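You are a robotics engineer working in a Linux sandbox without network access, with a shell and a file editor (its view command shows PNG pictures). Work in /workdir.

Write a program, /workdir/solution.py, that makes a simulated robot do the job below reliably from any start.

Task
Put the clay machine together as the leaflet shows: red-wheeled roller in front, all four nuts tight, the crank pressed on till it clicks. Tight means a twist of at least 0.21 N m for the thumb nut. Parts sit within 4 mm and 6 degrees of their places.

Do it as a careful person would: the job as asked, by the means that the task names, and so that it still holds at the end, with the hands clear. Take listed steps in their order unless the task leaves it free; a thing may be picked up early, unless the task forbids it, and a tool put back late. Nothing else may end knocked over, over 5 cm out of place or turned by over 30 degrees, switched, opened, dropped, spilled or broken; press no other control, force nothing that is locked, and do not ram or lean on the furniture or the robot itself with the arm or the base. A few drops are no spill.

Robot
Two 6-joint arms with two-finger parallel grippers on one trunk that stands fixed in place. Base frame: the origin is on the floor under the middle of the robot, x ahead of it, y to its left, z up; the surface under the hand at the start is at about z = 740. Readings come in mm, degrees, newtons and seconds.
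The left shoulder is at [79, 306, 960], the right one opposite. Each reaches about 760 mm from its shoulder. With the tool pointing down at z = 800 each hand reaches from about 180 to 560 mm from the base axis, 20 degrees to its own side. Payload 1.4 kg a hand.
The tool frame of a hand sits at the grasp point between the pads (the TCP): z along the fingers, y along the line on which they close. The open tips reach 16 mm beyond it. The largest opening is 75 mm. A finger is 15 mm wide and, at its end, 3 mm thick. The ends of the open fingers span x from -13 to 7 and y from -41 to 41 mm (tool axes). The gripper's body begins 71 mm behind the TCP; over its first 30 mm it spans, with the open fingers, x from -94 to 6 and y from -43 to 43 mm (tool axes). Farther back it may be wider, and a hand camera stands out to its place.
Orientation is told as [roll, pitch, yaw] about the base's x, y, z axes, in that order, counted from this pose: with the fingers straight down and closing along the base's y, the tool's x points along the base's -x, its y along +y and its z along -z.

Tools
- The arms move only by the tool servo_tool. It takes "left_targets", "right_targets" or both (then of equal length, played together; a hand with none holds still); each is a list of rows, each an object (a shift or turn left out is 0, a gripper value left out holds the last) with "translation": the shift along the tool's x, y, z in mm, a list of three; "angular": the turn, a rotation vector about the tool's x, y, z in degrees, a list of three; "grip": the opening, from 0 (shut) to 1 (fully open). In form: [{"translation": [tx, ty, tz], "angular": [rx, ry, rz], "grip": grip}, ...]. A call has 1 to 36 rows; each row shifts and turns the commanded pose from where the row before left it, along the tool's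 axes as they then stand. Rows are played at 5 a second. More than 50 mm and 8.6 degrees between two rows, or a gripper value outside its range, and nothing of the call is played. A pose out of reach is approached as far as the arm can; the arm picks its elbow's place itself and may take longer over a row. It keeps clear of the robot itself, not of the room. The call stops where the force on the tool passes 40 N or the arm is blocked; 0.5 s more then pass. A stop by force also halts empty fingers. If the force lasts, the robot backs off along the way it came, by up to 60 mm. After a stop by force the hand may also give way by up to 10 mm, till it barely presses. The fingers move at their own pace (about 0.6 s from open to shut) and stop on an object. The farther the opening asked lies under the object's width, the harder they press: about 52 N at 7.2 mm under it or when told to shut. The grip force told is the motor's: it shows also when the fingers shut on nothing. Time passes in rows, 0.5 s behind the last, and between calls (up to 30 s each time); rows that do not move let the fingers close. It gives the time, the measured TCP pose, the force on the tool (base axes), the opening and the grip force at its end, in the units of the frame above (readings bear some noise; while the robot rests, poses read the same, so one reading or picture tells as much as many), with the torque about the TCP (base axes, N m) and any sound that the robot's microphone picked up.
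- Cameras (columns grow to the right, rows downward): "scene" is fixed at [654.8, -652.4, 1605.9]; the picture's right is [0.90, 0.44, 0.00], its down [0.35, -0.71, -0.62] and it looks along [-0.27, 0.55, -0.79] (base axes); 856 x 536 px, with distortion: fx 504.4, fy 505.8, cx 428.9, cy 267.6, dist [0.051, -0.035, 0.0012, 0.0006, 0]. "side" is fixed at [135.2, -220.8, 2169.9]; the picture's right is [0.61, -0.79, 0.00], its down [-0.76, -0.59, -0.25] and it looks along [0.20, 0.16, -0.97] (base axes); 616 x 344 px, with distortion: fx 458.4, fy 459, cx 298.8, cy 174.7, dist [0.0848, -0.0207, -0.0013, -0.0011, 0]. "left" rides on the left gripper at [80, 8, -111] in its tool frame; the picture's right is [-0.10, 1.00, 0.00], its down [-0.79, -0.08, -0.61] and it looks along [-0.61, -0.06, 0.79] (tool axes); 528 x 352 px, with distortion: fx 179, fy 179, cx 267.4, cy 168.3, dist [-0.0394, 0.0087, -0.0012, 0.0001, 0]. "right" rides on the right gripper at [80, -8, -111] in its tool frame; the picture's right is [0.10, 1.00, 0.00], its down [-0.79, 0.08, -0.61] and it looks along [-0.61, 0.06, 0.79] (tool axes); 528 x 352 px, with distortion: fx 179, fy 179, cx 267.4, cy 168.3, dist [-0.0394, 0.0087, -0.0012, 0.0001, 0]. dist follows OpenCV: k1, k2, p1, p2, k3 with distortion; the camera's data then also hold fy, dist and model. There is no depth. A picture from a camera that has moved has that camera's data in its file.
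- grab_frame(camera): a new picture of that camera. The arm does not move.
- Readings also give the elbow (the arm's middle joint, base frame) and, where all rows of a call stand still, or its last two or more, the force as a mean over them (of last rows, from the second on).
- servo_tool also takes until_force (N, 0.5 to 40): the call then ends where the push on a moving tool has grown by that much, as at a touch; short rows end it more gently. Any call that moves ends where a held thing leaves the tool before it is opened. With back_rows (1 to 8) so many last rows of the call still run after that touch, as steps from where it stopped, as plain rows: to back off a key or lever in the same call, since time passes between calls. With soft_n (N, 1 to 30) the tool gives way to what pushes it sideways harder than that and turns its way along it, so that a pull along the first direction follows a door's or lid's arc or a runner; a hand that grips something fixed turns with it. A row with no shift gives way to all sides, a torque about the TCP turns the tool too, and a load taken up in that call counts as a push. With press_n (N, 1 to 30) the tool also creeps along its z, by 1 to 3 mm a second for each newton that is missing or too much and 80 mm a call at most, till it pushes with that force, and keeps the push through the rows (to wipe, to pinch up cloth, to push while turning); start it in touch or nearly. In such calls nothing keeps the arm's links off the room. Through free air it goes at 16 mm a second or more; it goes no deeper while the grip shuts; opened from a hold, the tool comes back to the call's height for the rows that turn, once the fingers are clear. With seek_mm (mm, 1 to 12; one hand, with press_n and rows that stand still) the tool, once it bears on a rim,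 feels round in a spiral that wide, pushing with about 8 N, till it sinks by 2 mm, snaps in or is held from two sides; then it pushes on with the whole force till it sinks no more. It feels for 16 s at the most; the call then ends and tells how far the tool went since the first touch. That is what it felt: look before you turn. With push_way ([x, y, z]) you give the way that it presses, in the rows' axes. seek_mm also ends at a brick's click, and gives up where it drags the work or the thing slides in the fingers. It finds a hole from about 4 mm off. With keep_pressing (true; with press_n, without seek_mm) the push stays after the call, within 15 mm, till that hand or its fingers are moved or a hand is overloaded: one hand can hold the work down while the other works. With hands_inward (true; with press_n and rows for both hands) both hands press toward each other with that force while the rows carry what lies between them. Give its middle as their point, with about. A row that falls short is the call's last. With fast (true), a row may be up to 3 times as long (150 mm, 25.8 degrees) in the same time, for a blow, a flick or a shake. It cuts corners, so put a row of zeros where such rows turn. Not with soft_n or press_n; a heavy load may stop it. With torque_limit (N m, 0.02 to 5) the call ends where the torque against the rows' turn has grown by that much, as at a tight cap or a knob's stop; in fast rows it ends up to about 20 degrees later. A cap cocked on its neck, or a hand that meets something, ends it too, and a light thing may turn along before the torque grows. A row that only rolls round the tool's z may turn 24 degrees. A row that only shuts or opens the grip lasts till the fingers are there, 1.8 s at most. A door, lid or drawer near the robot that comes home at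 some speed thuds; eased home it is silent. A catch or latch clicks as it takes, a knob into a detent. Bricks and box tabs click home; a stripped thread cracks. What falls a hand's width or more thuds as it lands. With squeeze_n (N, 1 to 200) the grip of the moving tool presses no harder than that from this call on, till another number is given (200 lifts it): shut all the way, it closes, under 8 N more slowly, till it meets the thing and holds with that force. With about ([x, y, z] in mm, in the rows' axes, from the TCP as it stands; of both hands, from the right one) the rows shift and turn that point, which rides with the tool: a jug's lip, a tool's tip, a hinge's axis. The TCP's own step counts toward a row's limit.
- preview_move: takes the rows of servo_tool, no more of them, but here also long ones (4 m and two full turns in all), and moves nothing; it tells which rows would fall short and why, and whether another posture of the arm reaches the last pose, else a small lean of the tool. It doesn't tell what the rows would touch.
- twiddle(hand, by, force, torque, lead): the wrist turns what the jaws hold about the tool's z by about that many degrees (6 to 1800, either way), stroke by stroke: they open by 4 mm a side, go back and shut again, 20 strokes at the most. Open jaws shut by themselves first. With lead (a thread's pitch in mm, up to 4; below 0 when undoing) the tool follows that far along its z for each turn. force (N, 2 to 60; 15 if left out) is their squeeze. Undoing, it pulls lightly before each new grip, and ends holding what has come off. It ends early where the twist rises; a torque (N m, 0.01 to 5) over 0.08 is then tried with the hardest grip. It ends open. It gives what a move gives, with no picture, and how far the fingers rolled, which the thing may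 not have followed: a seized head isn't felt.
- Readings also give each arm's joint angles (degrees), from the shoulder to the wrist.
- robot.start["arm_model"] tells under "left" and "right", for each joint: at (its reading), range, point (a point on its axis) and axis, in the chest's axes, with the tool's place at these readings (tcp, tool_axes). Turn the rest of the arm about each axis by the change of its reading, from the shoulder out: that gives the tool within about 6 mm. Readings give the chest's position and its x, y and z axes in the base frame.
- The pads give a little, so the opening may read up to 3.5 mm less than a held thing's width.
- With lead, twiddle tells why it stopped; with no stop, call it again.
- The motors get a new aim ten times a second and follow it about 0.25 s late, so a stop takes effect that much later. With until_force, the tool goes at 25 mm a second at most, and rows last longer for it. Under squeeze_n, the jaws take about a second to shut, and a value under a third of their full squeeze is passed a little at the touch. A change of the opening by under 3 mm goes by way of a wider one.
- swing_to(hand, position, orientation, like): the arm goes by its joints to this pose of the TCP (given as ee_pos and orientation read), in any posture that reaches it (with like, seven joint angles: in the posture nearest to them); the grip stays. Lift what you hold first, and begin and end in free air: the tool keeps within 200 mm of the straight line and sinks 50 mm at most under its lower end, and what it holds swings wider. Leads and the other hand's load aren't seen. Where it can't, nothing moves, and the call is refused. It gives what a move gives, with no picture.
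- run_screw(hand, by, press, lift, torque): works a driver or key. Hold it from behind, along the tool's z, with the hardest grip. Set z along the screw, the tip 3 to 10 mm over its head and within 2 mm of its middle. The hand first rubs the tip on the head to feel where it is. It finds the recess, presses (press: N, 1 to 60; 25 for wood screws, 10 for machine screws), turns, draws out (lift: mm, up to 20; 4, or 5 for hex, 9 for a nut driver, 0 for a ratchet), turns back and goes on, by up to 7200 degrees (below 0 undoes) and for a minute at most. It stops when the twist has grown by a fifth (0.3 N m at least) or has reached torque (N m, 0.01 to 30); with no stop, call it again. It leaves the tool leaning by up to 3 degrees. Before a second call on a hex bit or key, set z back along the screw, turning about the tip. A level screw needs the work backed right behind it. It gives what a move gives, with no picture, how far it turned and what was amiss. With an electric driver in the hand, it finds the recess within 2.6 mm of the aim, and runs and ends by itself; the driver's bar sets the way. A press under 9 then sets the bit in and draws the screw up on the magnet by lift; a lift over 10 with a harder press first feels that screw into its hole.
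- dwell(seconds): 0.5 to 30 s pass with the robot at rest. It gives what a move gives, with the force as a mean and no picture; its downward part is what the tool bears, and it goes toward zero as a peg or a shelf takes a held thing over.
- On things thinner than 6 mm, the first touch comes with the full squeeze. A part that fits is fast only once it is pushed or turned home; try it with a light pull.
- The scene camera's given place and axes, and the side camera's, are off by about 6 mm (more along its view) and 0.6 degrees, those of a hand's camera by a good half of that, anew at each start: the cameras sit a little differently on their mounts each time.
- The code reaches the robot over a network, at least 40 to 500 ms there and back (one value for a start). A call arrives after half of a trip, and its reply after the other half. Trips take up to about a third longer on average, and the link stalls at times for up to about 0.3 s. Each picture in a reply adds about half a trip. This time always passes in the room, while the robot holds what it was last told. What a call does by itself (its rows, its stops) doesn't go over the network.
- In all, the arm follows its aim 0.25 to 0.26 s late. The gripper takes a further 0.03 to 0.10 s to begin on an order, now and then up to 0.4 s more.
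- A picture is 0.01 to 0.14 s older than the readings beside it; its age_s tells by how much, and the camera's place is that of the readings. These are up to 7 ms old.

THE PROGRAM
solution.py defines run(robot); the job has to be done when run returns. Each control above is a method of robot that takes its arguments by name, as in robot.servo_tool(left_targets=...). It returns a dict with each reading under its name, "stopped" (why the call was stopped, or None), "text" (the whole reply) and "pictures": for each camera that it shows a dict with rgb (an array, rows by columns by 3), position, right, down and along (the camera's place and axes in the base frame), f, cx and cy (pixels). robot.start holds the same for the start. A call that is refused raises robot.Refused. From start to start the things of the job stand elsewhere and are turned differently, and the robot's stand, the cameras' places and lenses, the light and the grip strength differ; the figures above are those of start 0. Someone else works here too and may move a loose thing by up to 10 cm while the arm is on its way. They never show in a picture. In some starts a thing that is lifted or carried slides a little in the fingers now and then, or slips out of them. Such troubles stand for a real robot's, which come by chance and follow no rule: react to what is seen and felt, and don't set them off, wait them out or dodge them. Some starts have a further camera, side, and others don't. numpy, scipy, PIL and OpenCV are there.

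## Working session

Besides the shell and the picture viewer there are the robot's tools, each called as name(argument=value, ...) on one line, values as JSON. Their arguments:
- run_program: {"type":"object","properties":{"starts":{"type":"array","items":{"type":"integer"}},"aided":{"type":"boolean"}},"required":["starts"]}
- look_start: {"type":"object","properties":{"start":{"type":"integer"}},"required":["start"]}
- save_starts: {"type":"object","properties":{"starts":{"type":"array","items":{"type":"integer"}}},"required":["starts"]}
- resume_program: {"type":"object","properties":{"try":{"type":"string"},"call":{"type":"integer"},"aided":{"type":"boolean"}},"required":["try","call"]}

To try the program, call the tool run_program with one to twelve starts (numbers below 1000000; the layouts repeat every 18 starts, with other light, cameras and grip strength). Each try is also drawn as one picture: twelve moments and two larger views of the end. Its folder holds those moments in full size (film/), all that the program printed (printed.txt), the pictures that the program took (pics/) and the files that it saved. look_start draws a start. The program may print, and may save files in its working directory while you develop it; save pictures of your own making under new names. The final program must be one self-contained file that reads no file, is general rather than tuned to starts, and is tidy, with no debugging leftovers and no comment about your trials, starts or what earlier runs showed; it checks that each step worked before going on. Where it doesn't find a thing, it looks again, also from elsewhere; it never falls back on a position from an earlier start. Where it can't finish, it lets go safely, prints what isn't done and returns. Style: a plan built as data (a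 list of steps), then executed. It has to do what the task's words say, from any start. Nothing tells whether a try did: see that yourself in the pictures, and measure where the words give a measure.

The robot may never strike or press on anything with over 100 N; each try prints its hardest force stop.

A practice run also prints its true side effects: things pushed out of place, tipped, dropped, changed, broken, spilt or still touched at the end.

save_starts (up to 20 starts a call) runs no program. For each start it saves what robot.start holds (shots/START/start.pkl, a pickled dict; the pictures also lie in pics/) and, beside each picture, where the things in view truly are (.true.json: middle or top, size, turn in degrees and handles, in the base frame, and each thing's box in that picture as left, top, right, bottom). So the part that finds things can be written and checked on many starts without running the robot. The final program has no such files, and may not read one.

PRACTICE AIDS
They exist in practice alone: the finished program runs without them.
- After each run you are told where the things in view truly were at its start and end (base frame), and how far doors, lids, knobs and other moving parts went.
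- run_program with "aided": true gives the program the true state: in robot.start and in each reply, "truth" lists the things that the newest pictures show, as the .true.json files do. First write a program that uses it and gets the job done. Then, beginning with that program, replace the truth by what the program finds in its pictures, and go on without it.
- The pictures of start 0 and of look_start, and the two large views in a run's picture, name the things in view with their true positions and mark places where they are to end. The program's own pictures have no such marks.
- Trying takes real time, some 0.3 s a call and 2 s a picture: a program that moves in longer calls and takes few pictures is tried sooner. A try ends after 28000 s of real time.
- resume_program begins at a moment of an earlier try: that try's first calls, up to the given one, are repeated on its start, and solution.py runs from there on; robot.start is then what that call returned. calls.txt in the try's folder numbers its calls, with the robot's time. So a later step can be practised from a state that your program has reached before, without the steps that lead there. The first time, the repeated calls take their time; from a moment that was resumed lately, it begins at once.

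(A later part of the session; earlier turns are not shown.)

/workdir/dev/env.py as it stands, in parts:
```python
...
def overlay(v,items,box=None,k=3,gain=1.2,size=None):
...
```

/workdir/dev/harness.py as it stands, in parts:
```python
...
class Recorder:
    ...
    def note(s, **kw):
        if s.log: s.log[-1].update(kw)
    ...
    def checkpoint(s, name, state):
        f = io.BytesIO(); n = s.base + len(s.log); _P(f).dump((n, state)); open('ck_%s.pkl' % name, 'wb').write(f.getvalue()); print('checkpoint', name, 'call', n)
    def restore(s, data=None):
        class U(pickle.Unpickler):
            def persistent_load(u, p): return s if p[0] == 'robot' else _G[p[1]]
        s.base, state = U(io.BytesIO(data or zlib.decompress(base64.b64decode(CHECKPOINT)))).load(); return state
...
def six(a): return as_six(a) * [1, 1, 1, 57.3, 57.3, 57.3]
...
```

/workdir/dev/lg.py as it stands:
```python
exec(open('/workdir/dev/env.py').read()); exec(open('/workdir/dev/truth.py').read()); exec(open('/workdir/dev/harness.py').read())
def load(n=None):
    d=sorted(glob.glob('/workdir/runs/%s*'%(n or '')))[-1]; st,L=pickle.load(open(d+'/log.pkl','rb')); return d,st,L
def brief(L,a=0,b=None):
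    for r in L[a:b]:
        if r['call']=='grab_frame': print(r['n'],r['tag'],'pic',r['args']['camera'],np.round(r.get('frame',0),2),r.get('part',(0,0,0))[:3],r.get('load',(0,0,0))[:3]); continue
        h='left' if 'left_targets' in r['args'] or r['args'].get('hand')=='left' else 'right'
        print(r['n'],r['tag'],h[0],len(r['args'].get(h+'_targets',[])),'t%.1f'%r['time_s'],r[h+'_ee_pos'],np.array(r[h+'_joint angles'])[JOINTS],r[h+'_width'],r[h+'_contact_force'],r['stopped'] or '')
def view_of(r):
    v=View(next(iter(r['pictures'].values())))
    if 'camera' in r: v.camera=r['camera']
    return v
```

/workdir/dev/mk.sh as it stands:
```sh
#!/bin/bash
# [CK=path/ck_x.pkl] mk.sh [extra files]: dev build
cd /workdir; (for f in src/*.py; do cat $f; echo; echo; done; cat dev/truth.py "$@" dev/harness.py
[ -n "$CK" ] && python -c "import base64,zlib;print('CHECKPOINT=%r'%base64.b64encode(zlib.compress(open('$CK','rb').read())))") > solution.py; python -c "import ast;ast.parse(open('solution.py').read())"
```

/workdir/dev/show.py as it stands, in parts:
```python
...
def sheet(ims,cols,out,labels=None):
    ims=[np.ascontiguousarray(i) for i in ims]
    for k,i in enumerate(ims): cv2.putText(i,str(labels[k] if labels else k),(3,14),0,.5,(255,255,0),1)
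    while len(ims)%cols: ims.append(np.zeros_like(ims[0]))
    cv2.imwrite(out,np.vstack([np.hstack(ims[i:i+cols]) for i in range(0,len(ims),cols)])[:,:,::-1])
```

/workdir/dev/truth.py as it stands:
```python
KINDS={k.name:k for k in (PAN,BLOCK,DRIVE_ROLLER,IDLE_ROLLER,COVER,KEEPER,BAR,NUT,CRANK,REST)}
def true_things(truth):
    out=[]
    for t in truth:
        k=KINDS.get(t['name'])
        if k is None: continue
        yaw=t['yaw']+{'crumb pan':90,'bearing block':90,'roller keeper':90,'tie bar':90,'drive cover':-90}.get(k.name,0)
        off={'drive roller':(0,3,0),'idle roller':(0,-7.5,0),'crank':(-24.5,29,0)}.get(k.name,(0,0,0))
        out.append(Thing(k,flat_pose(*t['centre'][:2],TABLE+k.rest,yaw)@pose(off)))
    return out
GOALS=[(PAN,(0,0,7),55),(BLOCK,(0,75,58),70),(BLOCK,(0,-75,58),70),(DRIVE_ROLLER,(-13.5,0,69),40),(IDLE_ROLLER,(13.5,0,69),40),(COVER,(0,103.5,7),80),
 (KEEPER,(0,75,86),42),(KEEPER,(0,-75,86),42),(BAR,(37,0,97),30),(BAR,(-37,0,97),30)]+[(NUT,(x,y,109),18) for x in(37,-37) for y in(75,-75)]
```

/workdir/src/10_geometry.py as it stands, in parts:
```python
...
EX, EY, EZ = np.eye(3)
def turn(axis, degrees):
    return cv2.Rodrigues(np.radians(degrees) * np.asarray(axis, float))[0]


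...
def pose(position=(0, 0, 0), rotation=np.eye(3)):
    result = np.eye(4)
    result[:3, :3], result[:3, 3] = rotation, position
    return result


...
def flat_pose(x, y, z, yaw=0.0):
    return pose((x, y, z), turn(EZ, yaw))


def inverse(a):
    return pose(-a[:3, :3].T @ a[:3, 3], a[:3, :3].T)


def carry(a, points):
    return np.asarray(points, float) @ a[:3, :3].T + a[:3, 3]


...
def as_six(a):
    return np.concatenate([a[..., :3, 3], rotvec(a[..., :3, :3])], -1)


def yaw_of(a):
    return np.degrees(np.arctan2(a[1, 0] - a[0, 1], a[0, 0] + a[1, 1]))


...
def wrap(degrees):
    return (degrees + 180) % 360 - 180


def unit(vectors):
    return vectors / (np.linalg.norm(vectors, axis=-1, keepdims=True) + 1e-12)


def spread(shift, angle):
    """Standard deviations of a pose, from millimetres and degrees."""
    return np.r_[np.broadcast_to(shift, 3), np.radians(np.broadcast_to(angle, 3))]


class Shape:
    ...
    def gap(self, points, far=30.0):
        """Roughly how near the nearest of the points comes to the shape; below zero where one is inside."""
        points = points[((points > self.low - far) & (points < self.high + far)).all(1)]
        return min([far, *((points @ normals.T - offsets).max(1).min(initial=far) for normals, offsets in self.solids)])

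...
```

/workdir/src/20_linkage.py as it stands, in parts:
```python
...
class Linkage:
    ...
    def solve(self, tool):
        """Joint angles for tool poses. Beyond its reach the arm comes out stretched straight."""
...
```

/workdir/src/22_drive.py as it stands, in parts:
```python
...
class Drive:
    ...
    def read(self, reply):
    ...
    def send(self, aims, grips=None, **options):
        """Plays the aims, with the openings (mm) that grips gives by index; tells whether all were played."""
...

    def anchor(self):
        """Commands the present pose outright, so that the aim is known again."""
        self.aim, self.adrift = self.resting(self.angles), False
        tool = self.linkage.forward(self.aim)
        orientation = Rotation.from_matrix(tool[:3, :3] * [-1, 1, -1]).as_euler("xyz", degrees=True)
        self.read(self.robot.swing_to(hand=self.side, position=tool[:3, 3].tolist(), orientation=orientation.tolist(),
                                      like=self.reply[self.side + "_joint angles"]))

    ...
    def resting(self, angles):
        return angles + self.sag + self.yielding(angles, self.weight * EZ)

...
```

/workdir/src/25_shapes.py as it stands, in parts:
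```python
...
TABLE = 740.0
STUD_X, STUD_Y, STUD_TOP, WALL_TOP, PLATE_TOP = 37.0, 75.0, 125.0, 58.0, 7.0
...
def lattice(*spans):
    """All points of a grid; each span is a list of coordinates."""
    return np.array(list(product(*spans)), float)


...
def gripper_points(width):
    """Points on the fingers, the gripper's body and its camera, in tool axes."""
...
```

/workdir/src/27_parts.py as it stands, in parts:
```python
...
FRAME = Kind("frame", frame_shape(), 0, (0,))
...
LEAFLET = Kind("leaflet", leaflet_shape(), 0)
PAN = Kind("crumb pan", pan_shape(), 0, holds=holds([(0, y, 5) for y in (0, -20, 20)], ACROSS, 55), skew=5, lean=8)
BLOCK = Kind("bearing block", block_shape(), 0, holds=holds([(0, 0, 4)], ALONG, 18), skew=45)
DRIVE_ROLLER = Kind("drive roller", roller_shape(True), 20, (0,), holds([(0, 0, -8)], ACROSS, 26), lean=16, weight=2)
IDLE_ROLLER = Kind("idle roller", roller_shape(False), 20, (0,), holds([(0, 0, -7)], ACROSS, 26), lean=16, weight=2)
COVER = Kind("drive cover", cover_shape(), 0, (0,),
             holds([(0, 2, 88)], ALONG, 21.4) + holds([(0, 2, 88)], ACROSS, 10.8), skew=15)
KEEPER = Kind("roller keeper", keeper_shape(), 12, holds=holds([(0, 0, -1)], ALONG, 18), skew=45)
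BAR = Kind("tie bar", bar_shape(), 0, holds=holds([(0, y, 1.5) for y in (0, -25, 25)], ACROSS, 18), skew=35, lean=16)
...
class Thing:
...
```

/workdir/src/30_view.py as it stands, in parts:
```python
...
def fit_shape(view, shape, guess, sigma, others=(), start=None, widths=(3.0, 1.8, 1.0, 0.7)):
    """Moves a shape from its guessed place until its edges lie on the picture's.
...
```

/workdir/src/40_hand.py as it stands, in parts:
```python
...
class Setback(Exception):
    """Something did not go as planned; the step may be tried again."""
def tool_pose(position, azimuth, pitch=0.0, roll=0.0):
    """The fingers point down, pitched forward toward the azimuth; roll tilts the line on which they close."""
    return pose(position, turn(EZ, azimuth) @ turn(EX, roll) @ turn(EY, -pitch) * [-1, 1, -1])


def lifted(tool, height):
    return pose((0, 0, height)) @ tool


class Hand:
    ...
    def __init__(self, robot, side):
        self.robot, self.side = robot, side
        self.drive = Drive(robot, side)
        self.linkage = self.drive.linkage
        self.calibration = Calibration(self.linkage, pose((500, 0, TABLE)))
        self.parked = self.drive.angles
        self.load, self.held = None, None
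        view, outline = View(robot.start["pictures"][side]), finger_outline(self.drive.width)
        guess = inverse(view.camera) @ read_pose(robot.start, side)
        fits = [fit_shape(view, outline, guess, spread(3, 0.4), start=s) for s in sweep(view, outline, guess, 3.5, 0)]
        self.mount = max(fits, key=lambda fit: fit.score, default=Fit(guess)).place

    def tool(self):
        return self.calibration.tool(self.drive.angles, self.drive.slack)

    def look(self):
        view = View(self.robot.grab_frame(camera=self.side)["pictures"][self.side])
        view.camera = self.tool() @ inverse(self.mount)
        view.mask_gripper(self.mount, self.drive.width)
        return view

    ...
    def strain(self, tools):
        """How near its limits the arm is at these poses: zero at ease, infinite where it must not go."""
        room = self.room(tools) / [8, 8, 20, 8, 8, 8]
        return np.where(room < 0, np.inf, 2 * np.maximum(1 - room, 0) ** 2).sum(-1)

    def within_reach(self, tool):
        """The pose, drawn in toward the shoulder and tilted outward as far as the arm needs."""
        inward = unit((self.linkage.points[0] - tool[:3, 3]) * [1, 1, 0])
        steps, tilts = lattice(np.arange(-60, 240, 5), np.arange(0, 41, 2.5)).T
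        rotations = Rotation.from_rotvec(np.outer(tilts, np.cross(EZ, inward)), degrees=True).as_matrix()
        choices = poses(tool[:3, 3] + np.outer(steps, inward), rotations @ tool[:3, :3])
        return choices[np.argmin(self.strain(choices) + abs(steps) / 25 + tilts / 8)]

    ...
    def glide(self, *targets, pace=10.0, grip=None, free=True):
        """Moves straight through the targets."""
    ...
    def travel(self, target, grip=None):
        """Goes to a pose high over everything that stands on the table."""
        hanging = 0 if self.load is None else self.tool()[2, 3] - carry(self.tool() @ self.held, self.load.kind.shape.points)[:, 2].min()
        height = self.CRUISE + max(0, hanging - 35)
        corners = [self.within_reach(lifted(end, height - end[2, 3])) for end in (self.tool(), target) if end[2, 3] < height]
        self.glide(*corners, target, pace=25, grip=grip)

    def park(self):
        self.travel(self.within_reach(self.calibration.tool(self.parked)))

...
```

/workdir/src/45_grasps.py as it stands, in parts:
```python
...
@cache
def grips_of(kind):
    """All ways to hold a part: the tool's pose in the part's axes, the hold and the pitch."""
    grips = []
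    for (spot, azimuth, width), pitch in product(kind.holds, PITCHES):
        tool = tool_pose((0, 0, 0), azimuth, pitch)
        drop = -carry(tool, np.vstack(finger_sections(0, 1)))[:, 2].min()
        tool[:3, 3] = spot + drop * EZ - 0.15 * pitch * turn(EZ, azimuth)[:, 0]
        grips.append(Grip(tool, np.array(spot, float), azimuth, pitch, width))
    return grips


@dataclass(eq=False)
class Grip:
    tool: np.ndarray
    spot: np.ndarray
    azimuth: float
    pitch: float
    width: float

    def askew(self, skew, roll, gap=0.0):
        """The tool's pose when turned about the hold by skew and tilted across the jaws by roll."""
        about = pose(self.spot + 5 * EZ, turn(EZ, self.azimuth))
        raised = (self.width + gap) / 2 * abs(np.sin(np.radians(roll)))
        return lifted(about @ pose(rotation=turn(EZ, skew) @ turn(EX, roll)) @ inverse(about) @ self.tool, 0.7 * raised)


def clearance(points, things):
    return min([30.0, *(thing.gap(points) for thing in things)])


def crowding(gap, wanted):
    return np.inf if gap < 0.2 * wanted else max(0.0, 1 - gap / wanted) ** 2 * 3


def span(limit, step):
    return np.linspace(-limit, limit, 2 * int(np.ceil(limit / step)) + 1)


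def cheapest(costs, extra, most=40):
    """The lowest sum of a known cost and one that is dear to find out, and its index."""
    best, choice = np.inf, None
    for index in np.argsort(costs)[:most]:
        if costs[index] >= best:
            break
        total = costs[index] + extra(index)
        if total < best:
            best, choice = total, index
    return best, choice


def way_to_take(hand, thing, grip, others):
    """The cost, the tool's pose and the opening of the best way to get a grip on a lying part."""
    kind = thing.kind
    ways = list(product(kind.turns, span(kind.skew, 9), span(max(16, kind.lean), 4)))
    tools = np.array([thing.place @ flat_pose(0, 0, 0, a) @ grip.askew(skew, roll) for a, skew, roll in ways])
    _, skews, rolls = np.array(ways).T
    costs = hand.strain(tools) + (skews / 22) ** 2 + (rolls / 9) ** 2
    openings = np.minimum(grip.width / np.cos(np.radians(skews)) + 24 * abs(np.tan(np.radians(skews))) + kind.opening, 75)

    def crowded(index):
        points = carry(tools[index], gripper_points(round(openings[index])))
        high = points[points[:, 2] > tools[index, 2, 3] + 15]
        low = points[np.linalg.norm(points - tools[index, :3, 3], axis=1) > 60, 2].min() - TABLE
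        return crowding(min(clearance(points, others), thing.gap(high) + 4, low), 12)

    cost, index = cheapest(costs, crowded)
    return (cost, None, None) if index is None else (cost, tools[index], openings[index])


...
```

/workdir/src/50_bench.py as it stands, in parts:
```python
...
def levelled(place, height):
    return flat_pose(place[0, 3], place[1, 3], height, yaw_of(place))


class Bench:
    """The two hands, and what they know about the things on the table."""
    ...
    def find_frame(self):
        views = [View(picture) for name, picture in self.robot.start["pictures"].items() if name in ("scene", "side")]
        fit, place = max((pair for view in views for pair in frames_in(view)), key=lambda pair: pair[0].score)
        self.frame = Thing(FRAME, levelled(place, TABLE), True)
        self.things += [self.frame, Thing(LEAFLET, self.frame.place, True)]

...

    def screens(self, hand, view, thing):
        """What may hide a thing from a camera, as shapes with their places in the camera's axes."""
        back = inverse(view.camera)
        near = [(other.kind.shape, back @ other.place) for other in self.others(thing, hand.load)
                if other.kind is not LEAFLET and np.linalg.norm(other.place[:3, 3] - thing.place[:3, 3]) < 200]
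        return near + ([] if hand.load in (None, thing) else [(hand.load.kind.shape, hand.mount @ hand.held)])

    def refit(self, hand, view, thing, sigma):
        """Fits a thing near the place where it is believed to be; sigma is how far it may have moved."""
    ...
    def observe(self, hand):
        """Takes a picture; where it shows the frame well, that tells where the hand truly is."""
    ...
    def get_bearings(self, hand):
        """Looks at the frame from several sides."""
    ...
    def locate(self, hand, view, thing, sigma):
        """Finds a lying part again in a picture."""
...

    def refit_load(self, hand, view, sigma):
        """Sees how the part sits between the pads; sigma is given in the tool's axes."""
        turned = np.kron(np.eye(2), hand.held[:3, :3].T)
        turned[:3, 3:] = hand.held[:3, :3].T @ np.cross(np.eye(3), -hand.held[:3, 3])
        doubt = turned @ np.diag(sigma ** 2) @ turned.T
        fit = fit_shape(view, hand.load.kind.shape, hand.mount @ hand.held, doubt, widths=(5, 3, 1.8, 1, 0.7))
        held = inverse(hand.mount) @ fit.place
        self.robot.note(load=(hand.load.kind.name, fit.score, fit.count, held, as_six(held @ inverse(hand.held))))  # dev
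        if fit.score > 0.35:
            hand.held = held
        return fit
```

```bash
cd /workdir && cat >> dev/lg.py <<'E'
def show(L,idx,F,extra=(),box=None,k=3,cols=2,out='v/a.png',size=None,gain=1.2):
    ims=[]
    for i in idx:
        r=next(x for x in L if x['n']==i); v=view_of(r); items=[]
        if 'load' in r: items.append((KINDS[r['load'][0]].shape,r['mount']@r['load'][3]))
        if 'part' in r: items.append((KINDS[r['part'][0]].shape,inverse(v.camera)@r['part'][3]))
        if F is not None: items.append((FRAME.shape,inverse(v.camera)@F))
        items+=[(s,inverse(v.camera)@T) for s,T in extra]
        ims.append(overlay(v,items,box=box,k=k,size=size,gain=gain))
    sheet(ims,cols,out)
E
python -c "
exec(open('dev/lg.py').read()); d,st,L=load(); print(L[21]['stopped'],L[21]['text'][:300]); brief(L,21,37)
show(L,[28,32,34,36],flat_pose(510,-17.62,740),box=(130,0,430,200))
"
```

```text
None time_s: 60.3
left_ee_pos: [464.2, 54.7, 933.4]
left_orientation: [2.3, -8.8, -107.4]
left_contact_force: [0.0, -1.3, -1.3]
left_ft_torque: [-0.03, -0.08, -0.02]
left_width: 74.8
left_grip_force: 0.2
left_joint angles: [33.6, 48.0, 0.0, 46.2, 81.1, 82.2, -73.3]
left_elbow: [239.4, 180.9, 1139.0]
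righ
22 bear l 6 t60.3 [464.2, 54.7, 933.4] [ 33.6  48.   46.2  81.1  82.2 -73.3] 74.8 [0.0, -1.3, -1.3] 
23 bear l 0 t61.0 [462.3, 56.2, 933.5] [ 33.5  48.1  46.1  81.7  82.2 -73.3] 74.8 [-2.7, 0.6, -0.5] 
24 bear l 8 t63.2 [515.9, 19.2, 944.8] [ 33.6  48.   46.   66.3  81.9 -73. ] 74.8 [-0.1, 0.3, 0.3] 
25 pick l 27 t69.9 [415.5, 263.2, 822.1] [  5.2  20.8 117.5  23.1  85.4 -11.6] 41.7 [1.6, -0.9, 0.2] 
26 pick pic left [  0.62 945.  ] ('bearing block', np.float64(0.7297951036998789), 261) (0, 0, 0)
27 pick l 8 t73.2 [416.9, 258.8, 780.8] [  6.1  27.  119.9  14.5  86.1 -11.2] 41.7 [2.0, -0.4, -1.2] 
28 pick pic left [  0.62 777.  ] ('bearing block', np.float64(0.6725971521773269), 257) (0, 0, 0)
29 pick l 8 t76.2 [416.3, 258.6, 755.3] [  6.   30.8 121.7   8.5  85.8 -11. ] 41.7 [0.6, 0.1, -0.8] 
30 pick l 5 t77.8 [422.4, 258.4, 761.0] [  6.   30.2 121.3   8.5  85.7 -11. ] 41.7 [2.8, -0.7, -1.3] 
31 pick l 5 t79.4 [415.1, 258.8, 755.2] [  6.   30.7 122.    8.5  85.8 -11. ] 41.7 [-2.5, 0.2, 0.0] 
32 pick l 2 t80.6 [415.2, 258.7, 755.3] [  6.   30.7 122.    8.5  85.8 -11. ] 17.3 [0.8, 0.4, -0.9] 
33 pick l 11 t83.4 [415.7, 259.2, 817.0] [  5.9  21.3 118.2  21.5  85.8 -11.1] 17.3 [-2.2, 0.1, -1.0] 
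34 pick pic left [   0.61 1071.  ] (0, 0, 0) ('bearing block', np.float64(0.5872534854737772), 120)
35 hover l 24 t89.3 [507.8, 67.3, 916.6] [ 29.3  48.6  49.8  64.4 103.4  31. ] 17.3 [-0.7, 0.8, -0.2] 
36 hover pic left [   0.62 1313.  ] (0, 0, 0) ('bearing block', np.float64(0.667926862617949), 121)
37 rep l 5 t91.2 [507.7, 67.4, 916.5] [ 29.3  48.6  49.8  64.4 103.3  31. ] 17.3 [0.7, -1.0, 0.0] Traceback (most recent call last):
  File "<string>", line 3, in <module>
    show(L,[28,32,34,36],flat_pose(510,-17.62,740),box=(130,0,430,200))
    ~~~~^^^^^^^^^^^^^^^^^^^^^^^^^^^^^^^^^^^^^^^^^^^^^^^^^^^^^^^^^^^^^^^
  File "<string>", line 16, in show
  File "<string>", line 10, in view_of
StopIteration
```

View /workdir/v/a.png

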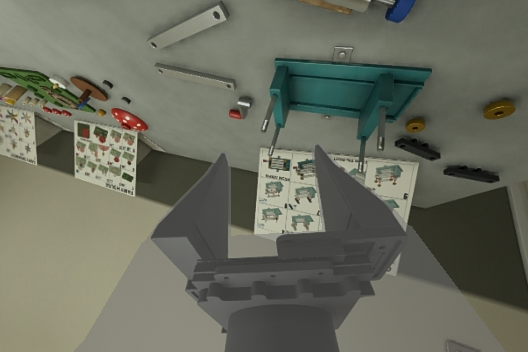

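```bash
cd /workdir && python -c "
exec(open('dev/lg.py').read()); d,st,L=load()
show(L,[26,28,34,36],flat_pose(510,-17.62,740),box=(130,0,400,180))
"
```

```text
(no output)
```

View /workdir/v/a.png

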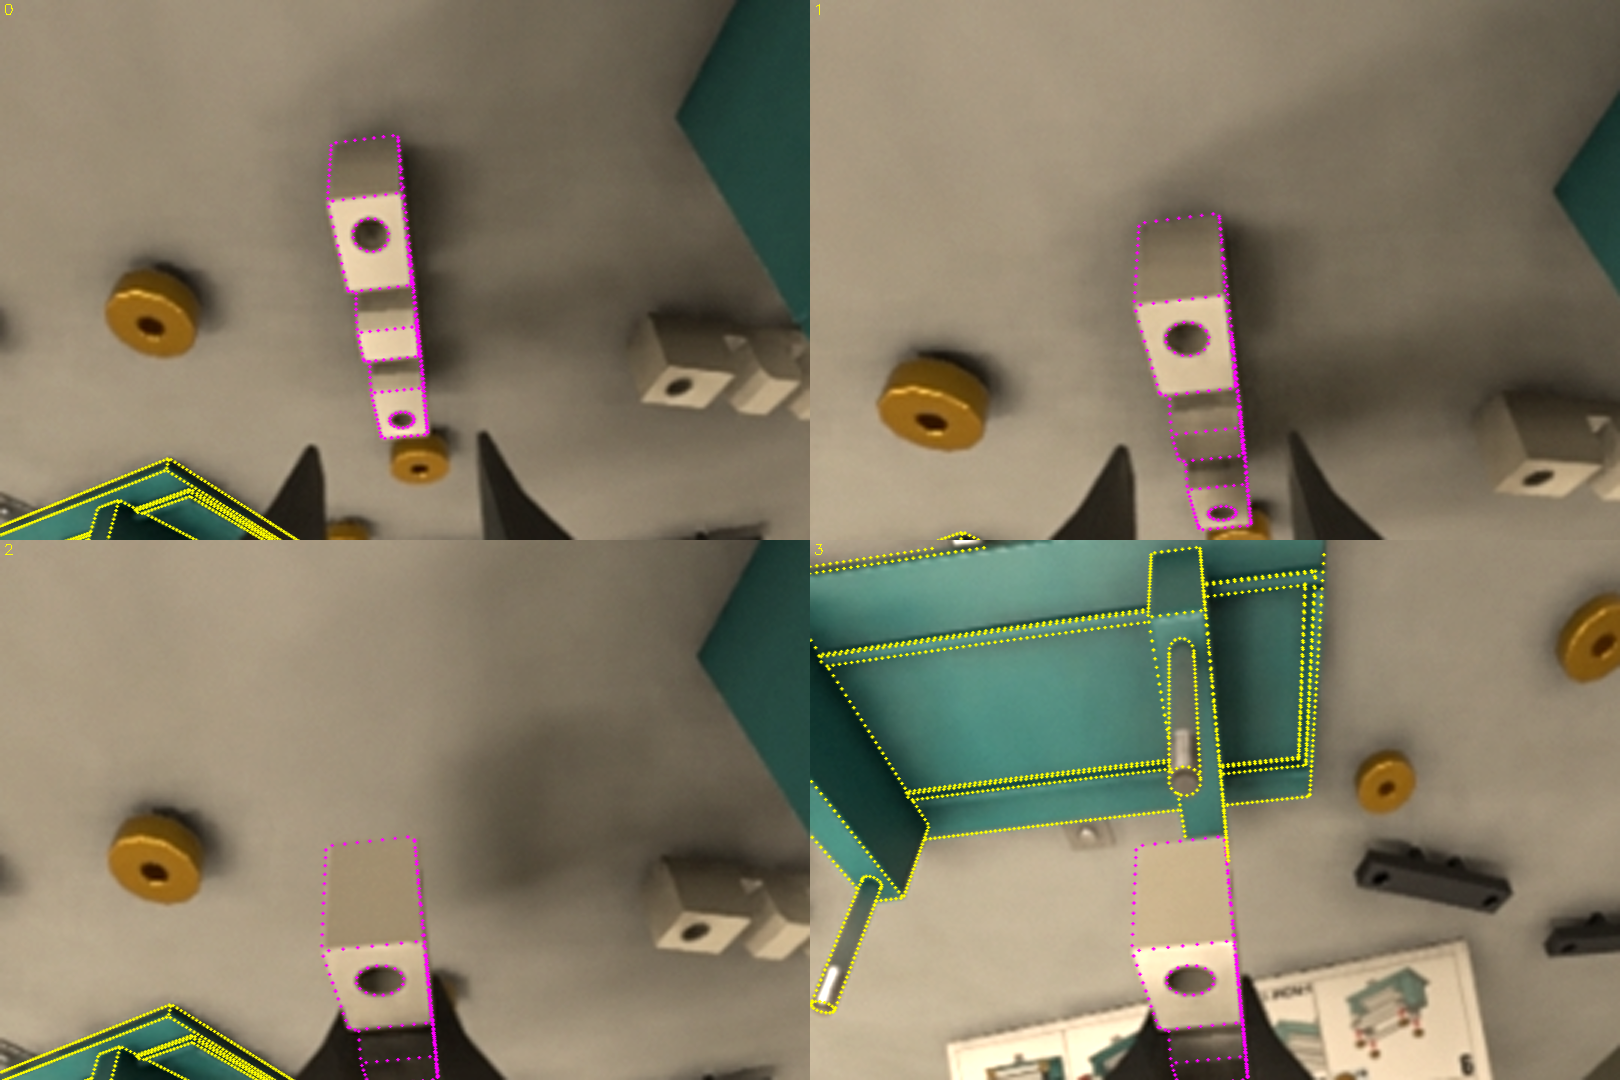

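```bash
cd /workdir && cat > dev/x2.py <<'E'
def run(robot):
    b,G,g=robot.restore(); h=b.hands[0]; d=h.drive; top=lifted(G,67)
    def at(): return six(inverse(top)@h.tool()@h.held)
    def T(x,y,z): return top@pose((x,y,z))@inverse(h.held)
    for x,y in (0,0),(-1.5,0),(-3,0),(-4.5,0),(1.5,0),(3,0),(-1,1.5),(-1,-1.5),(-1,3),(-1,-3):
        robot.tag='plain'; h.glide(T(x,y,14),free=False); h.glide(T(x,y,3),free=False,pace=4); a=at()
        h.glide(T(x,y,-14),free=False,pace=3); print((x,y),a[:3],at(),d.force,d.torque)
        h.glide(lifted(h.tool(),20),free=False)
    robot.tag='seek'
    for x,y in (3,0),(-1,3),(-4,-2):
        h.glide(T(x,y,14),free=False); h.glide(T(x,y,2),free=False,pace=4); a=at(); t=d.reply['time_s']
        way=(h.tool()[:3,:3].T@-EZ).tolist()
        r=robot.servo_tool(left_targets=[{},{},{}],press_n=8,seek_mm=5,push_way=way); d.read(r)
        print((x,y),a[:3],at(),r['time_s']-t,r['stopped'],[l for l in r['text'].split('\n') if l.split(':')[0] not in robot.start],d.force)
        d.read(robot.dwell(seconds=1)); print(at(),d.force)
        d.anchor(); print(at()); h.glide(lifted(h.tool(),14-at()[2]),free=False)
E
CK=runs/014_start16/ck_block.pkl dev/mk.sh dev/x0.py dev/x2.py
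```

```text
(no output)
```

resume_program(try="runs/014_start16", call=36)

```text
start 16: the program ran to its end; ended at 252 s after 58 calls; force stops 0; side effects: mac block is still touched; picture: runs/015_start16/film.png
truly, at the start (base frame, mm): crumb pan middle [295.0, -232.0, 750.0], turned -85.0 degrees; bearing block middle [508.0, 368.0, 754.0], turned 144.0 degrees; roller keeper middle [622.0, 191.0, 752.0], turned -20.0 degrees; tie bar middle [412.0, -242.0, 746.0], turned 106.0 degrees; bearing block middle [421.0, 257.0, 754.0], turned -111.0 degrees; roller keeper middle [688.0, 333.0, 752.0], turned -1.0 degrees; tie bar middle [500.0, -272.0, 746.0], turned 81.0 degrees; drive roller middle [296.0, -41.0, 760.0], turned -13.0 degrees; idle roller middle [357.0, -44.0, 760.0], turned -13.0 degrees; drive cover middle [393.0, 382.0, 791.0], turned 53.0 degrees; crank middle [578.0, -194.0, 750.0], turned -8.0 degrees; thumb nut middle [387.0, 187.0, 748.0], turned -62.0 degrees; thumb nut middle [357.0, 115.0, 748.0], turned 4.0 degrees; thumb nut middle [504.0, 228.0, 748.0], turned 23.0 degrees; thumb nut middle [559.0, 152.0, 748.0], turned -59.0 degrees; roller rest middle [327.0, -44.0, 747.0], turned -103.0 degrees
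truly, at the end (base frame, mm): crumb pan middle [295.0, -232.0, 750.0], turned -85.0 degrees; bearing block middle [508.0, 368.0, 754.0], turned 144.0 degrees; roller keeper middle [622.0, 191.0, 752.0], turned -20.0 degrees; tie bar middle [412.0, -242.0, 746.0], turned 106.0 degrees; bearing block middle [510.0, 67.0, 890.0], turned -90.0 degrees; roller keeper middle [688.0, 333.0, 752.0], turned -1.0 degrees; tie bar middle [500.0, -272.0, 746.0], turned 81.0 degrees; drive roller middle [296.0, -41.0, 760.0], turned -13.0 degrees; idle roller middle [357.0, -44.0, 760.0], turned -13.0 degrees; drive cover middle [393.0, 382.0, 791.0], turned 53.0 degrees; crank middle [578.0, -194.0, 750.0], turned -8.0 degrees; thumb nut middle [387.0, 187.0, 748.0], turned -62.0 degrees; thumb nut middle [357.0, 115.0, 748.0], turned 4.0 degrees; thumb nut middle [504.0, 228.0, 748.0], turned 23.0 degrees; thumb nut middle [559.0, 152.0, 748.0], turned -59.0 degrees; roller rest middle [327.0, -44.0, 747.0], turned -103.0 degrees
(0, 0) [0.75 1.19 2.87] [  1.53   0.42 -11.78  -0.33  -0.5    0.05] [-2.8  1.2 -1.3] [-0.01 -0.06  0.06]
(-1.5, 0) [-0.52  0.69  4.23] [  0.14   0.71 -12.43  -0.3   -0.36   0.01] [-4.6  2.3 -1.6] [-0.04 -0.05 -0.03]
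(-3, 0) [-2.61  0.42  1.05] [-1.02 -1.01  0.12 -0.46 -0.76 -0.04] [ 5.9 -3.9  7.2] [-0.07  0.21  0.03]
(-4.5, 0) [-3.24  0.22  4.01] [-2.85 -0.03  0.16 -0.38 -0.75 -0.03] [ 7.1 -4.1  8. ] [0.01 0.27 0.02]
(1.5, 0) [ 1.76 -0.18  2.79] [ 2.76 -0.57  0.07 -0.29 -0.65  0.02] [ 5.7 -4.1  6.3] [0.03 0.31 0.05]
(3, 0) [ 3.28 -0.9   4.69] [ 4.05 -1.5   0.14 -0.62 -0.8  -0.03] [ 4.5 -3.   7.6] [0.01 0.31 0.01]
(-1, 1.5) [-0.05  1.62  1.23] [  1.08  -0.1  -10.68  -0.46  -0.49  -0.09] [ 3.5 -2.5  0.8] [0.03 0.   0.02]
(-1, -1.5) [ 0.43 -1.29  5.08] [  0.56  -1.27 -11.72  -0.13  -0.34   0.05] [ 0.2  0.  -0.1] [ 0.01  0.01 -0.01]
(-1, 3) [0.29 2.21 2.28] [ 1.56  0.86  0.41 -0.63 -1.23 -0.45] [ 1.9 -2.   6.1] [-0.03  0.2  -0.02]
(-1, -3) [ 1.25 -2.97  6.32] [ 1.39 -2.93 -0.2  -0.48 -0.74  0.05] [ 8.  -4.8  8. ] [0.07 0.31 0.04]
(3, 0) [4.96 0.21 4.39] [ 6.01 -1.72  2.58 -2.83 -5.16 -1.06] 17.80000000000001 None ['left_mean force: [-0.02, -0.38, 9.65]', 'right_mean force: [-0.32, -0.12, 0.02]', "left joints allow a turn about the tool's z of: [150.0, -80.0]", 'the left tool went since the first touch: [0.3, -0.6, 2.3]'] [ 7.  -2.6 10.9]
[ 5.92 -1.71  2.58 -2.83 -5.16 -1.05] [ 7.  -2.4 11.5]
[ 6.82 -1.97  3.75 -3.   -5.28 -1.  ]
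(-1, 3) [0.08 2.8  4.95] [ 6.32  4.74  1.64 -5.33 -4.85 -0.09] 18.19999999999999 None ['left_mean force: [-0.09, -0.37, 8.96]', 'right_mean force: [-0.28, -0.04, 0.0]', "left joints allow a turn about the tool's z of: [150.0, -90.0]", 'the left tool went since the first touch: [-0.1, 3.2, 1.4]'] [-7.   1.5  6.6]
[ 6.42  5.16  1.55 -5.33 -4.86 -0.01] [-7.   0.9  6.8]
[ 6.67  4.07  2.94 -5.67 -4.99 -0.09]
(-4, -2) [-2.83 -2.55  5.13] [ 4.22 -0.19  1.68 -5.59 -5.05  0.18] 18.19999999999999 None ['left_mean force: [0.83, -1.02, 9.12]', 'right_mean force: [-0.22, -0.01, 0.0]', "left joints allow a turn about the tool's z of: [150.0, -90.0]", 'the left tool went since the first touch: [0.5, 4.1, 1.6]'] [-7.5  1.1  5.3]
[ 4.23  1.13  1.64 -5.43 -4.95  0.16] [-8.2  1.1  6.3]
[ 4.34 -0.14  3.03 -5.75 -5.08  0.1 ]
```

```bash
cd /workdir
python - <<'E'
p='/workdir/src/45_grasps.py'; s=open(p).read()
a=s.index('def way_to_take')
s=s[:a]+'''@dataclass(eq=False)
class Way:
    """A tool pose for taking or setting down a part, with the part's place and what speaks against it."""

    cost: float = np.inf
    tool: np.ndarray = None
    place: np.ndarray = None
    opening: float = 75.0


def way_to_take(hand, thing, grip, others):
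    kind = thing.kind
    tilts = list(product(span(kind.skew, 9), span(max(16, kind.lean), 4)))
    places = np.array([thing.place @ flat_pose(0, 0, 0, angle) for angle in kind.turns])
    tools = (places[:, None] @ np.array([grip.askew(*tilt) for tilt in tilts])).reshape(-1, 4, 4)
    skews, rolls = np.tile(tilts, (len(places), 1)).T
    costs = hand.strain(tools) + (skews / 22) ** 2 + (rolls / 9) ** 2
    needed = grip.width / np.cos(np.radians(skews)) + 24 * abs(np.tan(np.radians(skews)))
    openings = np.minimum(needed + kind.opening, 75).round()

    def crowded(index):
        points = carry(tools[index], gripper_points(openings[index]))
        body = points[np.linalg.norm(points - tools[index, :3, 3], axis=1) > 60]
        return crowding(min(clearance(points, others), thing.gap(body), body[:, 2].min() - TABLE), 12)

    cost, index = cheapest(costs, crowded)
    return Way() if index is None else Way(cost, tools[index], places[index // len(tilts)], openings[index])


def way_to_set(hand, kind, grip, goal, others, rise):
    """The best way to bring a part straight down to its goal from rise mm above it."""
    rolls = span(kind.lean, 2)
    places = np.array([goal @ flat_pose(0, 0, 0, angle) for angle in kind.turns])
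    tools = (places[:, None] @ np.array([grip.askew(0, roll) for roll in rolls])).reshape(-1, 4, 4)
    costs = np.maximum(hand.strain(tools), hand.strain(lifted(tools, rise))) + np.tile(rolls / 7, len(places)) ** 2

    def crowded(index):
        points = carry(tools[index], gripper_points(round(grip.width + 6)))
        body = points[points[:, 2] > tools[index, 2, 3] + 12]
        return crowding(min(clearance(body, others), body[:, 2].min() - TABLE), 8)

    cost, index = cheapest(costs, crowded)
    return Way() if index is None else Way(cost, tools[index], places[index // len(rolls)])


@dataclass(eq=False)
class Carry:
    """One trip of a part in one hand; spot is a free place on the table, if it does not go to the machine."""

    cost: float
    hand: Hand = None
    thing: Thing = None
    grip: Grip = None
    spot: np.ndarray = None


def free_spots(thing, others, ground):
    """Level places for a part, within the ground that is known to be table and well clear of other things."""
    low, high = ground.min_bound, ground.max_bound
    spots = []
    for x, y, yaw in lattice(np.arange(low[0], high[0], 30), np.arange(low[1], high[1], 30), np.arange(0, 360, 30)):
        place = flat_pose(x, y, TABLE + thing.kind.rest, yaw)
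        outline = carry(place, thing.kind.shape.points[::6])
        if (outline[:, :2] @ ground.equations[:, :2].T + ground.equations[:, 2]).max() < 0:
            if clearance(outline, others) > 22:
                spots.append(place)
    return np.array(spots).reshape(-1, 4, 4)


def plan_carry(hands, thing, others, setting, ground):
    """The first trip of the best way to the machine: straight there, or by a stop on the table.

    setting(hand, grip) gives the cost of fitting the part with that grip.
    """
    options = list(product(hands, grips_of(thing.kind)))
    habit = np.array([((grip.pitch - 20) / 30) ** 2 + np.hypot(*grip.spot[:2]) / 50 for _, grip in options])
    taking = habit + [way_to_take(hand, thing, grip, others).cost for hand, grip in options]
    fitting = habit + [setting(hand, grip) for hand, grip in options]
    best = np.argmin(taking + fitting)
    direct = Carry(taking[best] + fitting[best], options[best][0], thing, options[best][1])
    detour = taking.min() + fitting.min() + 3
    spots = free_spots(thing, others, ground) if detour < direct.cost else []
    if len(spots) == 0:
        return direct
    there = np.array([hand.strain(spots @ grip.tool) for hand, grip in options])
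    first, second = there + taking[:, None], there + fitting[:, None]

    def crowded(index):
        ends = options[first[:, index].argmin()], options[second[:, index].argmin()]
        return sum(way_to_take(hand, Thing(thing.kind, spots[index]), grip, others).cost for hand, grip in ends)

    trips = np.linalg.norm(spots[:, :2, 3] - thing.place[:2, 3], axis=1) / 400
    cost, index = cheapest(first.min(0) + second.min(0) + trips + 3, crowded)
    if cost >= direct.cost:
        return direct
    hand, grip = options[first[:, index].argmin()]
    return Carry(cost, hand, thing, grip, spots[index])
'''
# move grips_of after Grip
a=s.index('@cache\ndef grips_of'); b=s.index('@dataclass(eq=False)\nclass Grip'); c=s.index('def clearance')
s=s[:a]+s[b:c]+s[a:b]+s[c:]
open(p,'w').write(s)

p='/workdir/src/50_bench.py'; s=open(p).read()
a=s.index('    def refit_load')
s=s[:a]+'''    def check_load(self, hand, view):
        """Sees how the part sits between the pads, where it may have slid or swung."""
        shape, expected = hand.load.kind.shape, hand.mount @ hand.grasped
        back = hand.grasped[:3, :3].T
        turned = np.kron(np.eye(2), back)
        turned[:3, 3:] = back @ np.cross(np.eye(3), -hand.grasped[:3, 3])
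        firm, loose = (turned @ np.diag(sigma ** 2) @ turned.T
                       for sigma in (spread([0.6, 0.3, 0.6], [0.7, 0.5, 0.5]), spread([8, 0.4, 8], [1, 12, 1])))
        fit = fit_shape(view, shape, expected, firm, widths=(2, 1.2, 0.7))
        slides = [hand.mount @ pose((x, 0, z), turn(EY, swing)) @ hand.grasped
                  for x, z, swing in [(0, 0, 0), *lattice((-4, 4), (-3, 5), (-8, 0, 8))]]
        slid = max((fit_shape(view, shape, expected, loose, start=start) for start in slides), key=lambda f: f.score)
        if slid.score > max(fit.score + 0.07, 0.35):
            fit, hand.grasped = slid, inverse(hand.mount) @ slid.place
        hand.held = inverse(hand.mount) @ fit.place
        self.robot.note(load=(hand.load.kind.name, fit.score, fit.count, hand.held, as_six(hand.held @ inverse(hand.grasped)), fit is slid, slid.score, as_six(inverse(hand.mount) @ slid.place @ inverse(hand.grasped))))  # dev
        return fit.score > 0.25
'''
open(p,'w').write(s)
p='/workdir/src/40_hand.py'; s=open(p).read()
s=s.replace("self.load, self.held = None, None","self.load = self.grasped = self.held = None")
s=s.replace('''    def look(self):''','''    def load_place(self):
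        return self.tool() @ self.held

    def look(self):''')
s=s.replace('''        hanging = 0 if self.load is None else self.tool()[2, 3] - carry(self.tool() @ self.held, self.load.kind.shape.points)[:, 2].min()
        height = self.CRUISE + max(0, hanging - 35)
        corners = [self.within_reach(lifted(end, height - end[2, 3])) for end in (self.tool(), target) if end[2, 3] < height]
''','''        hanging = 0 if self.load is None else -carry(target @ self.held, self.load.kind.shape.points)[:, 2].min() + target[2, 3]
        height = self.CRUISE + max(0, hanging - 35)
        corners = [self.within_reach(lifted(end, height - end[2, 3])) for end in (self.tool(), target)
                   if end[2, 3] < height - 15]
''')
open(p,'w').write(s)
E
cat > src/60_handling.py <<'E'
# ---------------------------------------------------------------- taking and setting down

def take(bench, trip):
    """Picks a part up from where it lies."""
    hand, thing, grip = trip.hand, trip.thing, trip.grip
    bench.make_way(hand)

    def way():
        found = way_to_take(hand, thing, grip, bench.others(thing))
        if found.tool is None:
            raise Setback(f"the {thing.kind.name} cannot be taken as planned")
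        return found

    bench.robot.tag = "take " + thing.kind.name  # dev
    hand.travel(hand.within_reach(lifted(way().tool, 75)), grip=way().opening)
    for height, sigma in (28, spread([9, 9, 1], [0.5, 0.5, 4])), (0, spread([2, 2, 0.5], [0.5, 0.5, 1])):
        if not bench.locate(hand, bench.observe(hand), thing, sigma):
            raise Setback(f"the {thing.kind.name} is not where it was")
        chosen = way()
        hand.glide(hand.within_reach(lifted(chosen.tool, height)) if height else chosen.tool, pace=6, grip=chosen.opening)
    aim = chosen.tool
    for _ in range(3):
        miss = hand.tool()[:3, 3] - chosen.tool[:3, 3]
        bench.robot.note(miss=miss)  # dev
        if np.hypot(*miss[:2]) < 3 and -3 < miss[2] < 1.5:
            break
        aim = pose(-0.6 * np.clip(miss, -4, 4)) @ aim
        hand.glide(lifted(aim, 12), aim, pace=5, free=False)
    width = hand.grip(0)
    if not grip.width - 4 < width < grip.width + 3:
        hand.grip(chosen.opening)
        hand.glide(hand.within_reach(lifted(hand.tool(), 60)))
        raise Setback(f"the fingers closed to {width:.0f} mm on the {thing.kind.name}")
    tool, spot = hand.tool(), carry(chosen.place, grip.spot + 5 * EZ)
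    across = tool[:3, 1]
    along = unit(np.cross(across, EZ))
    squared = pose(spot - across * ((spot - tool[:3, 3]) @ across), np.c_[along, across, np.cross(along, across)])
    hand.grasped = hand.held = inverse(tool) @ squared @ inverse(pose(grip.spot + 5 * EZ, turn(EZ, grip.azimuth)))
    hand.load, hand.drive.weight = thing, thing.kind.weight
    hand.glide(hand.within_reach(lifted(tool, 45)))


def let_go(bench, hand, place, wider=7.0):
    """Opens the fingers a little and draws them up clear of the part."""
    thing, hand.load, hand.drive.weight = hand.load, None, 0.0
    thing.place = place
    hand.drive.relax()
    hand.grip(hand.drive.width + wider)
    tool = hand.tool()
    hand.glide(lifted(tool, 25), hand.within_reach(lifted(tool, 70)), pace=8, free=False)


def hover(bench, hand, place):
    """Brings the held part to a place in the air, and makes sure how it is held."""
    hand.travel(hand.within_reach(place @ inverse(hand.held)))
    if not bench.check_load(hand, bench.observe(hand)):
        raise Setback(f"the {hand.load.kind.name} does not sit in the fingers as it should")


def lay_down(bench, hand, spot):
    bench.robot.tag = "lay"  # dev
    hover(bench, hand, lifted(spot, 40))
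    hand.glide(lifted(spot, -3) @ inverse(hand.held), pace=5, free=False)
    let_go(bench, hand, levelled(hand.load_place(), spot[2, 3]), 16)


def find_way_in(bench, hand, mouth, doubt, catch):
    """Lowers the held part at the mouth of a close fit, touch by touch, until it sinks in.

    doubt and catch give, along the machine's x and y, how far the mouth may lie off and how near the part
    must come. Each touch that stays on the rim makes the spots around it less likely.
    """
    axes = bench.frame.place[:3, :3]
    spots = lattice(span(6, 0.4), span(6, 0.4))
    chances = (1 + ((spots / doubt) ** 2).sum(1) / 4) ** -3
    caught = np.exp(-0.5 * (((spots[:, None] - spots) / np.hypot(0.6 * np.array(catch), 0.5)) ** 2).sum(2))
    drift, twist = np.zeros(2), 0.0
    for touch in range(24):
        wanted = spots[(caught @ chances).argmax()]
        swivel = (0, 0, 0, 0, 0.5, -0.5)[touch % 6] * (1 + touch // 12)
        aim = pose(mouth[:3, 3] + axes[:, :2] @ (wanted - drift), turn(EZ, swivel - twist) @ mouth[:3, :3]) @ inverse(hand.held)
        hand.glide(lifted(aim, 9), lifted(aim, -10), pace=4, free=False)
        place = hand.load_place()
        landed = axes.T @ (place[:3, 3] - mouth[:3, 3])
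        bench.robot.note(touch=(wanted, landed, wrap(yaw_of(place) - yaw_of(mouth))))  # dev
        if landed[2] < -4.5:
            return
        chances = chances * (1 - 0.85 * np.exp(-((((spots - landed[:2]) / catch) ** 2).sum(1)) ** 2))
        drift += 0.5 * np.clip(landed[:2] - wanted, -3, 3)
        twist += 0.4 * np.clip(wrap(yaw_of(place) - yaw_of(mouth)) - swivel, -1, 1)
        if touch % 4 == 3:
            hand.glide(lifted(hand.tool(), 18), free=False)
            bench.check_load(hand, bench.observe(hand))
    hand.glide(lifted(hand.tool(), 25), free=False)
    raise Setback(f"the {hand.load.kind.name} does not go in")


def release_height(bench, hand, tool, width):
    """How high above a pose the fingers have room to open."""
    points = carry(tool, gripper_points(round(width + 5)))
    return next((h for h in range(0, 22, 2) if clearance(points + h * EZ, bench.others(hand.load)) > 0.3), 22)


def set_in(bench, trip, step):
    """Brings the held part down to its seat and lets go of it."""
    hand, kind, seat = trip.hand, step.kind, bench.frame.place @ pose(step.seat)
    bench.robot.tag = "set " + kind.name  # dev
    way = way_to_set(hand, kind, trip.grip, seat, bench.others(trip.thing), step.entry + 12)
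    goal = way.tool @ inverse(trip.grip.tool)
    hover(bench, hand, lifted(goal, step.entry + 20))
    if step.catch:
        find_way_in(bench, hand, lifted(goal, step.entry), step.doubt, step.catch)
        goal[:2, 3] = hand.load_place()[:2, 3]
    else:
        hand.glide(lifted(goal, 20) @ inverse(hand.held), pace=8)
        goal[:2, 3] -= 0.6 * np.clip(hand.load_place()[:2, 3] - goal[:2, 3], -2, 2)
    height = release_height(bench, hand, goal @ inverse(hand.held), trip.grip.width)
    for push in (1, 8, 16) if height else (4, 10, 20):
        hand.glide(lifted(goal, height - push) @ inverse(hand.held), pace=5, free=False)
        bench.robot.note(seat=(height, as_six(inverse(way.place) @ hand.load_place())))  # dev
        if hand.load_place()[2, 3] < goal[2, 3] + height + 2.5:
            break
    let_go(bench, hand, way.place)
    trip.thing.fitted = True
E
python - <<'E'
p='/workdir/src/22_drive.py'; s=open(p).read()
s=s.replace('''    def anchor(self):''','''    def relax(self):
        """Takes the aim back to where the arm is, so that it stops pressing."""
        self.send([self.resting(self.angles)] * 2)

    def anchor(self):''')
open(p,'w').write(s)
p='/workdir/src/50_bench.py'; s=open(p).read()
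s=s.replace('''    def screens(self''','''    def make_way(self, hand):
        """Takes the other hand out of the way of this one."""
        for other in self.hands:
            if other is not hand and abs(other.drive.angles - other.parked)[0] > 3:
                other.park()

    def screens(self''')
open(p,'w').write(s)
p='/workdir/src/40_hand.py'; s=open(p).read()
s=s.replace('''        self.parked = self.drive.angles
''','''        self.parked = self.linkage.solve(tool_pose(self.linkage.points[0] * [1, 1, 0] + (240, 0, 1010), 0, 15))
''').replace("self.travel(self.within_reach(self.calibration.tool(self.parked)))","self.travel(self.calibration.tool(self.parked))")
open(p,'w').write(s)
E
cat > src/80_plan.py <<'E'
# ---------------------------------------------------------------- the plan

@dataclass
class Step:
    name: str
    kind: Kind
    seat: tuple                   # its place in the machine's axes
    entry: float                  # height above the seat at which it meets the machine
    fit: object = set_in
    catch: tuple = ()             # for a close fit: how near it must come, along x and y
    doubt: tuple = (1.0, 0.7)


ON_STUDS, IN_SLOTS = (1.4, 1.4), (3.0, 1.1)
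PLAN = [
    Step("crumb pan", PAN, (0, 0, 7), 60),
    Step("left bearing block", BLOCK, (0, STUD_Y, 58), 67, catch=ON_STUDS),
    Step("right bearing block", BLOCK, (0, -STUD_Y, 58), 67, catch=ON_STUDS),
    Step("red-wheeled roller", DRIVE_ROLLER, (-13.5, 0, 69), 30, catch=IN_SLOTS),
    Step("blue-wheeled roller", IDLE_ROLLER, (13.5, 0, 69), 30, catch=IN_SLOTS),
    Step("drive cover", COVER, (0, 103.5, 7), 80),
    Step("left roller keeper", KEEPER, (0, STUD_Y, 86), 39, catch=ON_STUDS),
    Step("right roller keeper", KEEPER, (0, -STUD_Y, 86), 39, catch=ON_STUDS),
    Step("rear tie bar", BAR, (STUD_X, 0, 97), 28, catch=ON_STUDS, doubt=(0.8, 1.0)),
    Step("front tie bar", BAR, (-STUD_X, 0, 97), 28, catch=ON_STUDS, doubt=(0.8, 1.0)),
]


def choose_trip(bench, step):
    seat = bench.frame.place @ pose(step.seat)
    trips = [Carry(np.inf)]
    for thing in bench.things:
        if thing.kind is step.kind and not thing.fitted:
            others = bench.others(thing)
            trip = plan_carry(bench.hands, thing, others, lambda hand, grip: way_to_set(
                hand, step.kind, grip, seat, others, step.entry + 12).cost, bench.ground)
            trip.cost += np.linalg.norm(thing.place[:3, 3] - seat[:3, 3]) / 1000
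            trips.append(trip)
    return min(trips, key=lambda trip: trip.cost)


def carry_out(bench, step):
    for _ in range(3):
        trip = choose_trip(bench, step)
        if trip.cost == np.inf:
            raise Setback(f"no hand can bring the {step.kind.name} to its place")
        print(step.name, trip.hand.side, "cost %.1f" % trip.cost, "az", trip.grip.azimuth, "pitch", trip.grip.pitch, trip.grip.spot, None if trip.spot is None else six(trip.spot))  # dev
        take(bench, trip)
        if trip.spot is None:
            return step.fit(bench, trip, step)
        lay_down(bench, trip.hand, trip.spot)
E
cat > dev/x3.py <<'E'
def start_aided(robot):
    b=Bench(robot); b.find_frame(); b.things+=true_things(robot.start['truth'])
    b.ground=ConvexHull(np.vstack([t.points()[:,:2] for t in b.things if t.kind is not LEAFLET]))
    for h in b.hands: robot.tag='bear'; b.make_way(h); b.get_bearings(h)
    return b
def run(robot):
    if 'CHECKPOINT' in globals(): b,i0=robot.restore()
    else: b,i0=start_aided(robot),0
    for i,step in list(enumerate(PLAN))[i0:]:
        robot.checkpoint(str(i),(b,i)); n=len(robot.log); t=time.process_time()
        try: carry_out(b,step)
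        finally:
            for r in robot.log[n:]:
                if 'touch' in r: print('   touch',*r['touch'])
                if 'seat' in r: print('   seat',r['seat'][0],r['seat'][1]*[1,1,1,57,57,57])
        h=next(h for h in b.hands if h.side+'_targets' in robot.log[-1]['args']); thing=[t for t in b.things if t.kind is step.kind and t.fitted and np.allclose(t.place[:3,3],carry(b.frame.place,step.seat))][0]
        v=b.observe(h); f=b.refit(h,v,thing,spread(3,3)); robot.note(part=(thing.kind.name,f.score,f.count,v.camera@f.place)); print('   seen %.2f'%f.score,f.count,six(inverse(thing.place)@v.camera@f.place),'cpu %.0f'%(time.process_time()-t))
    robot.checkpoint('end',(b,len(PLAN)))
E
dev/mk.sh dev/x3.py
```

```text
(no output)
```

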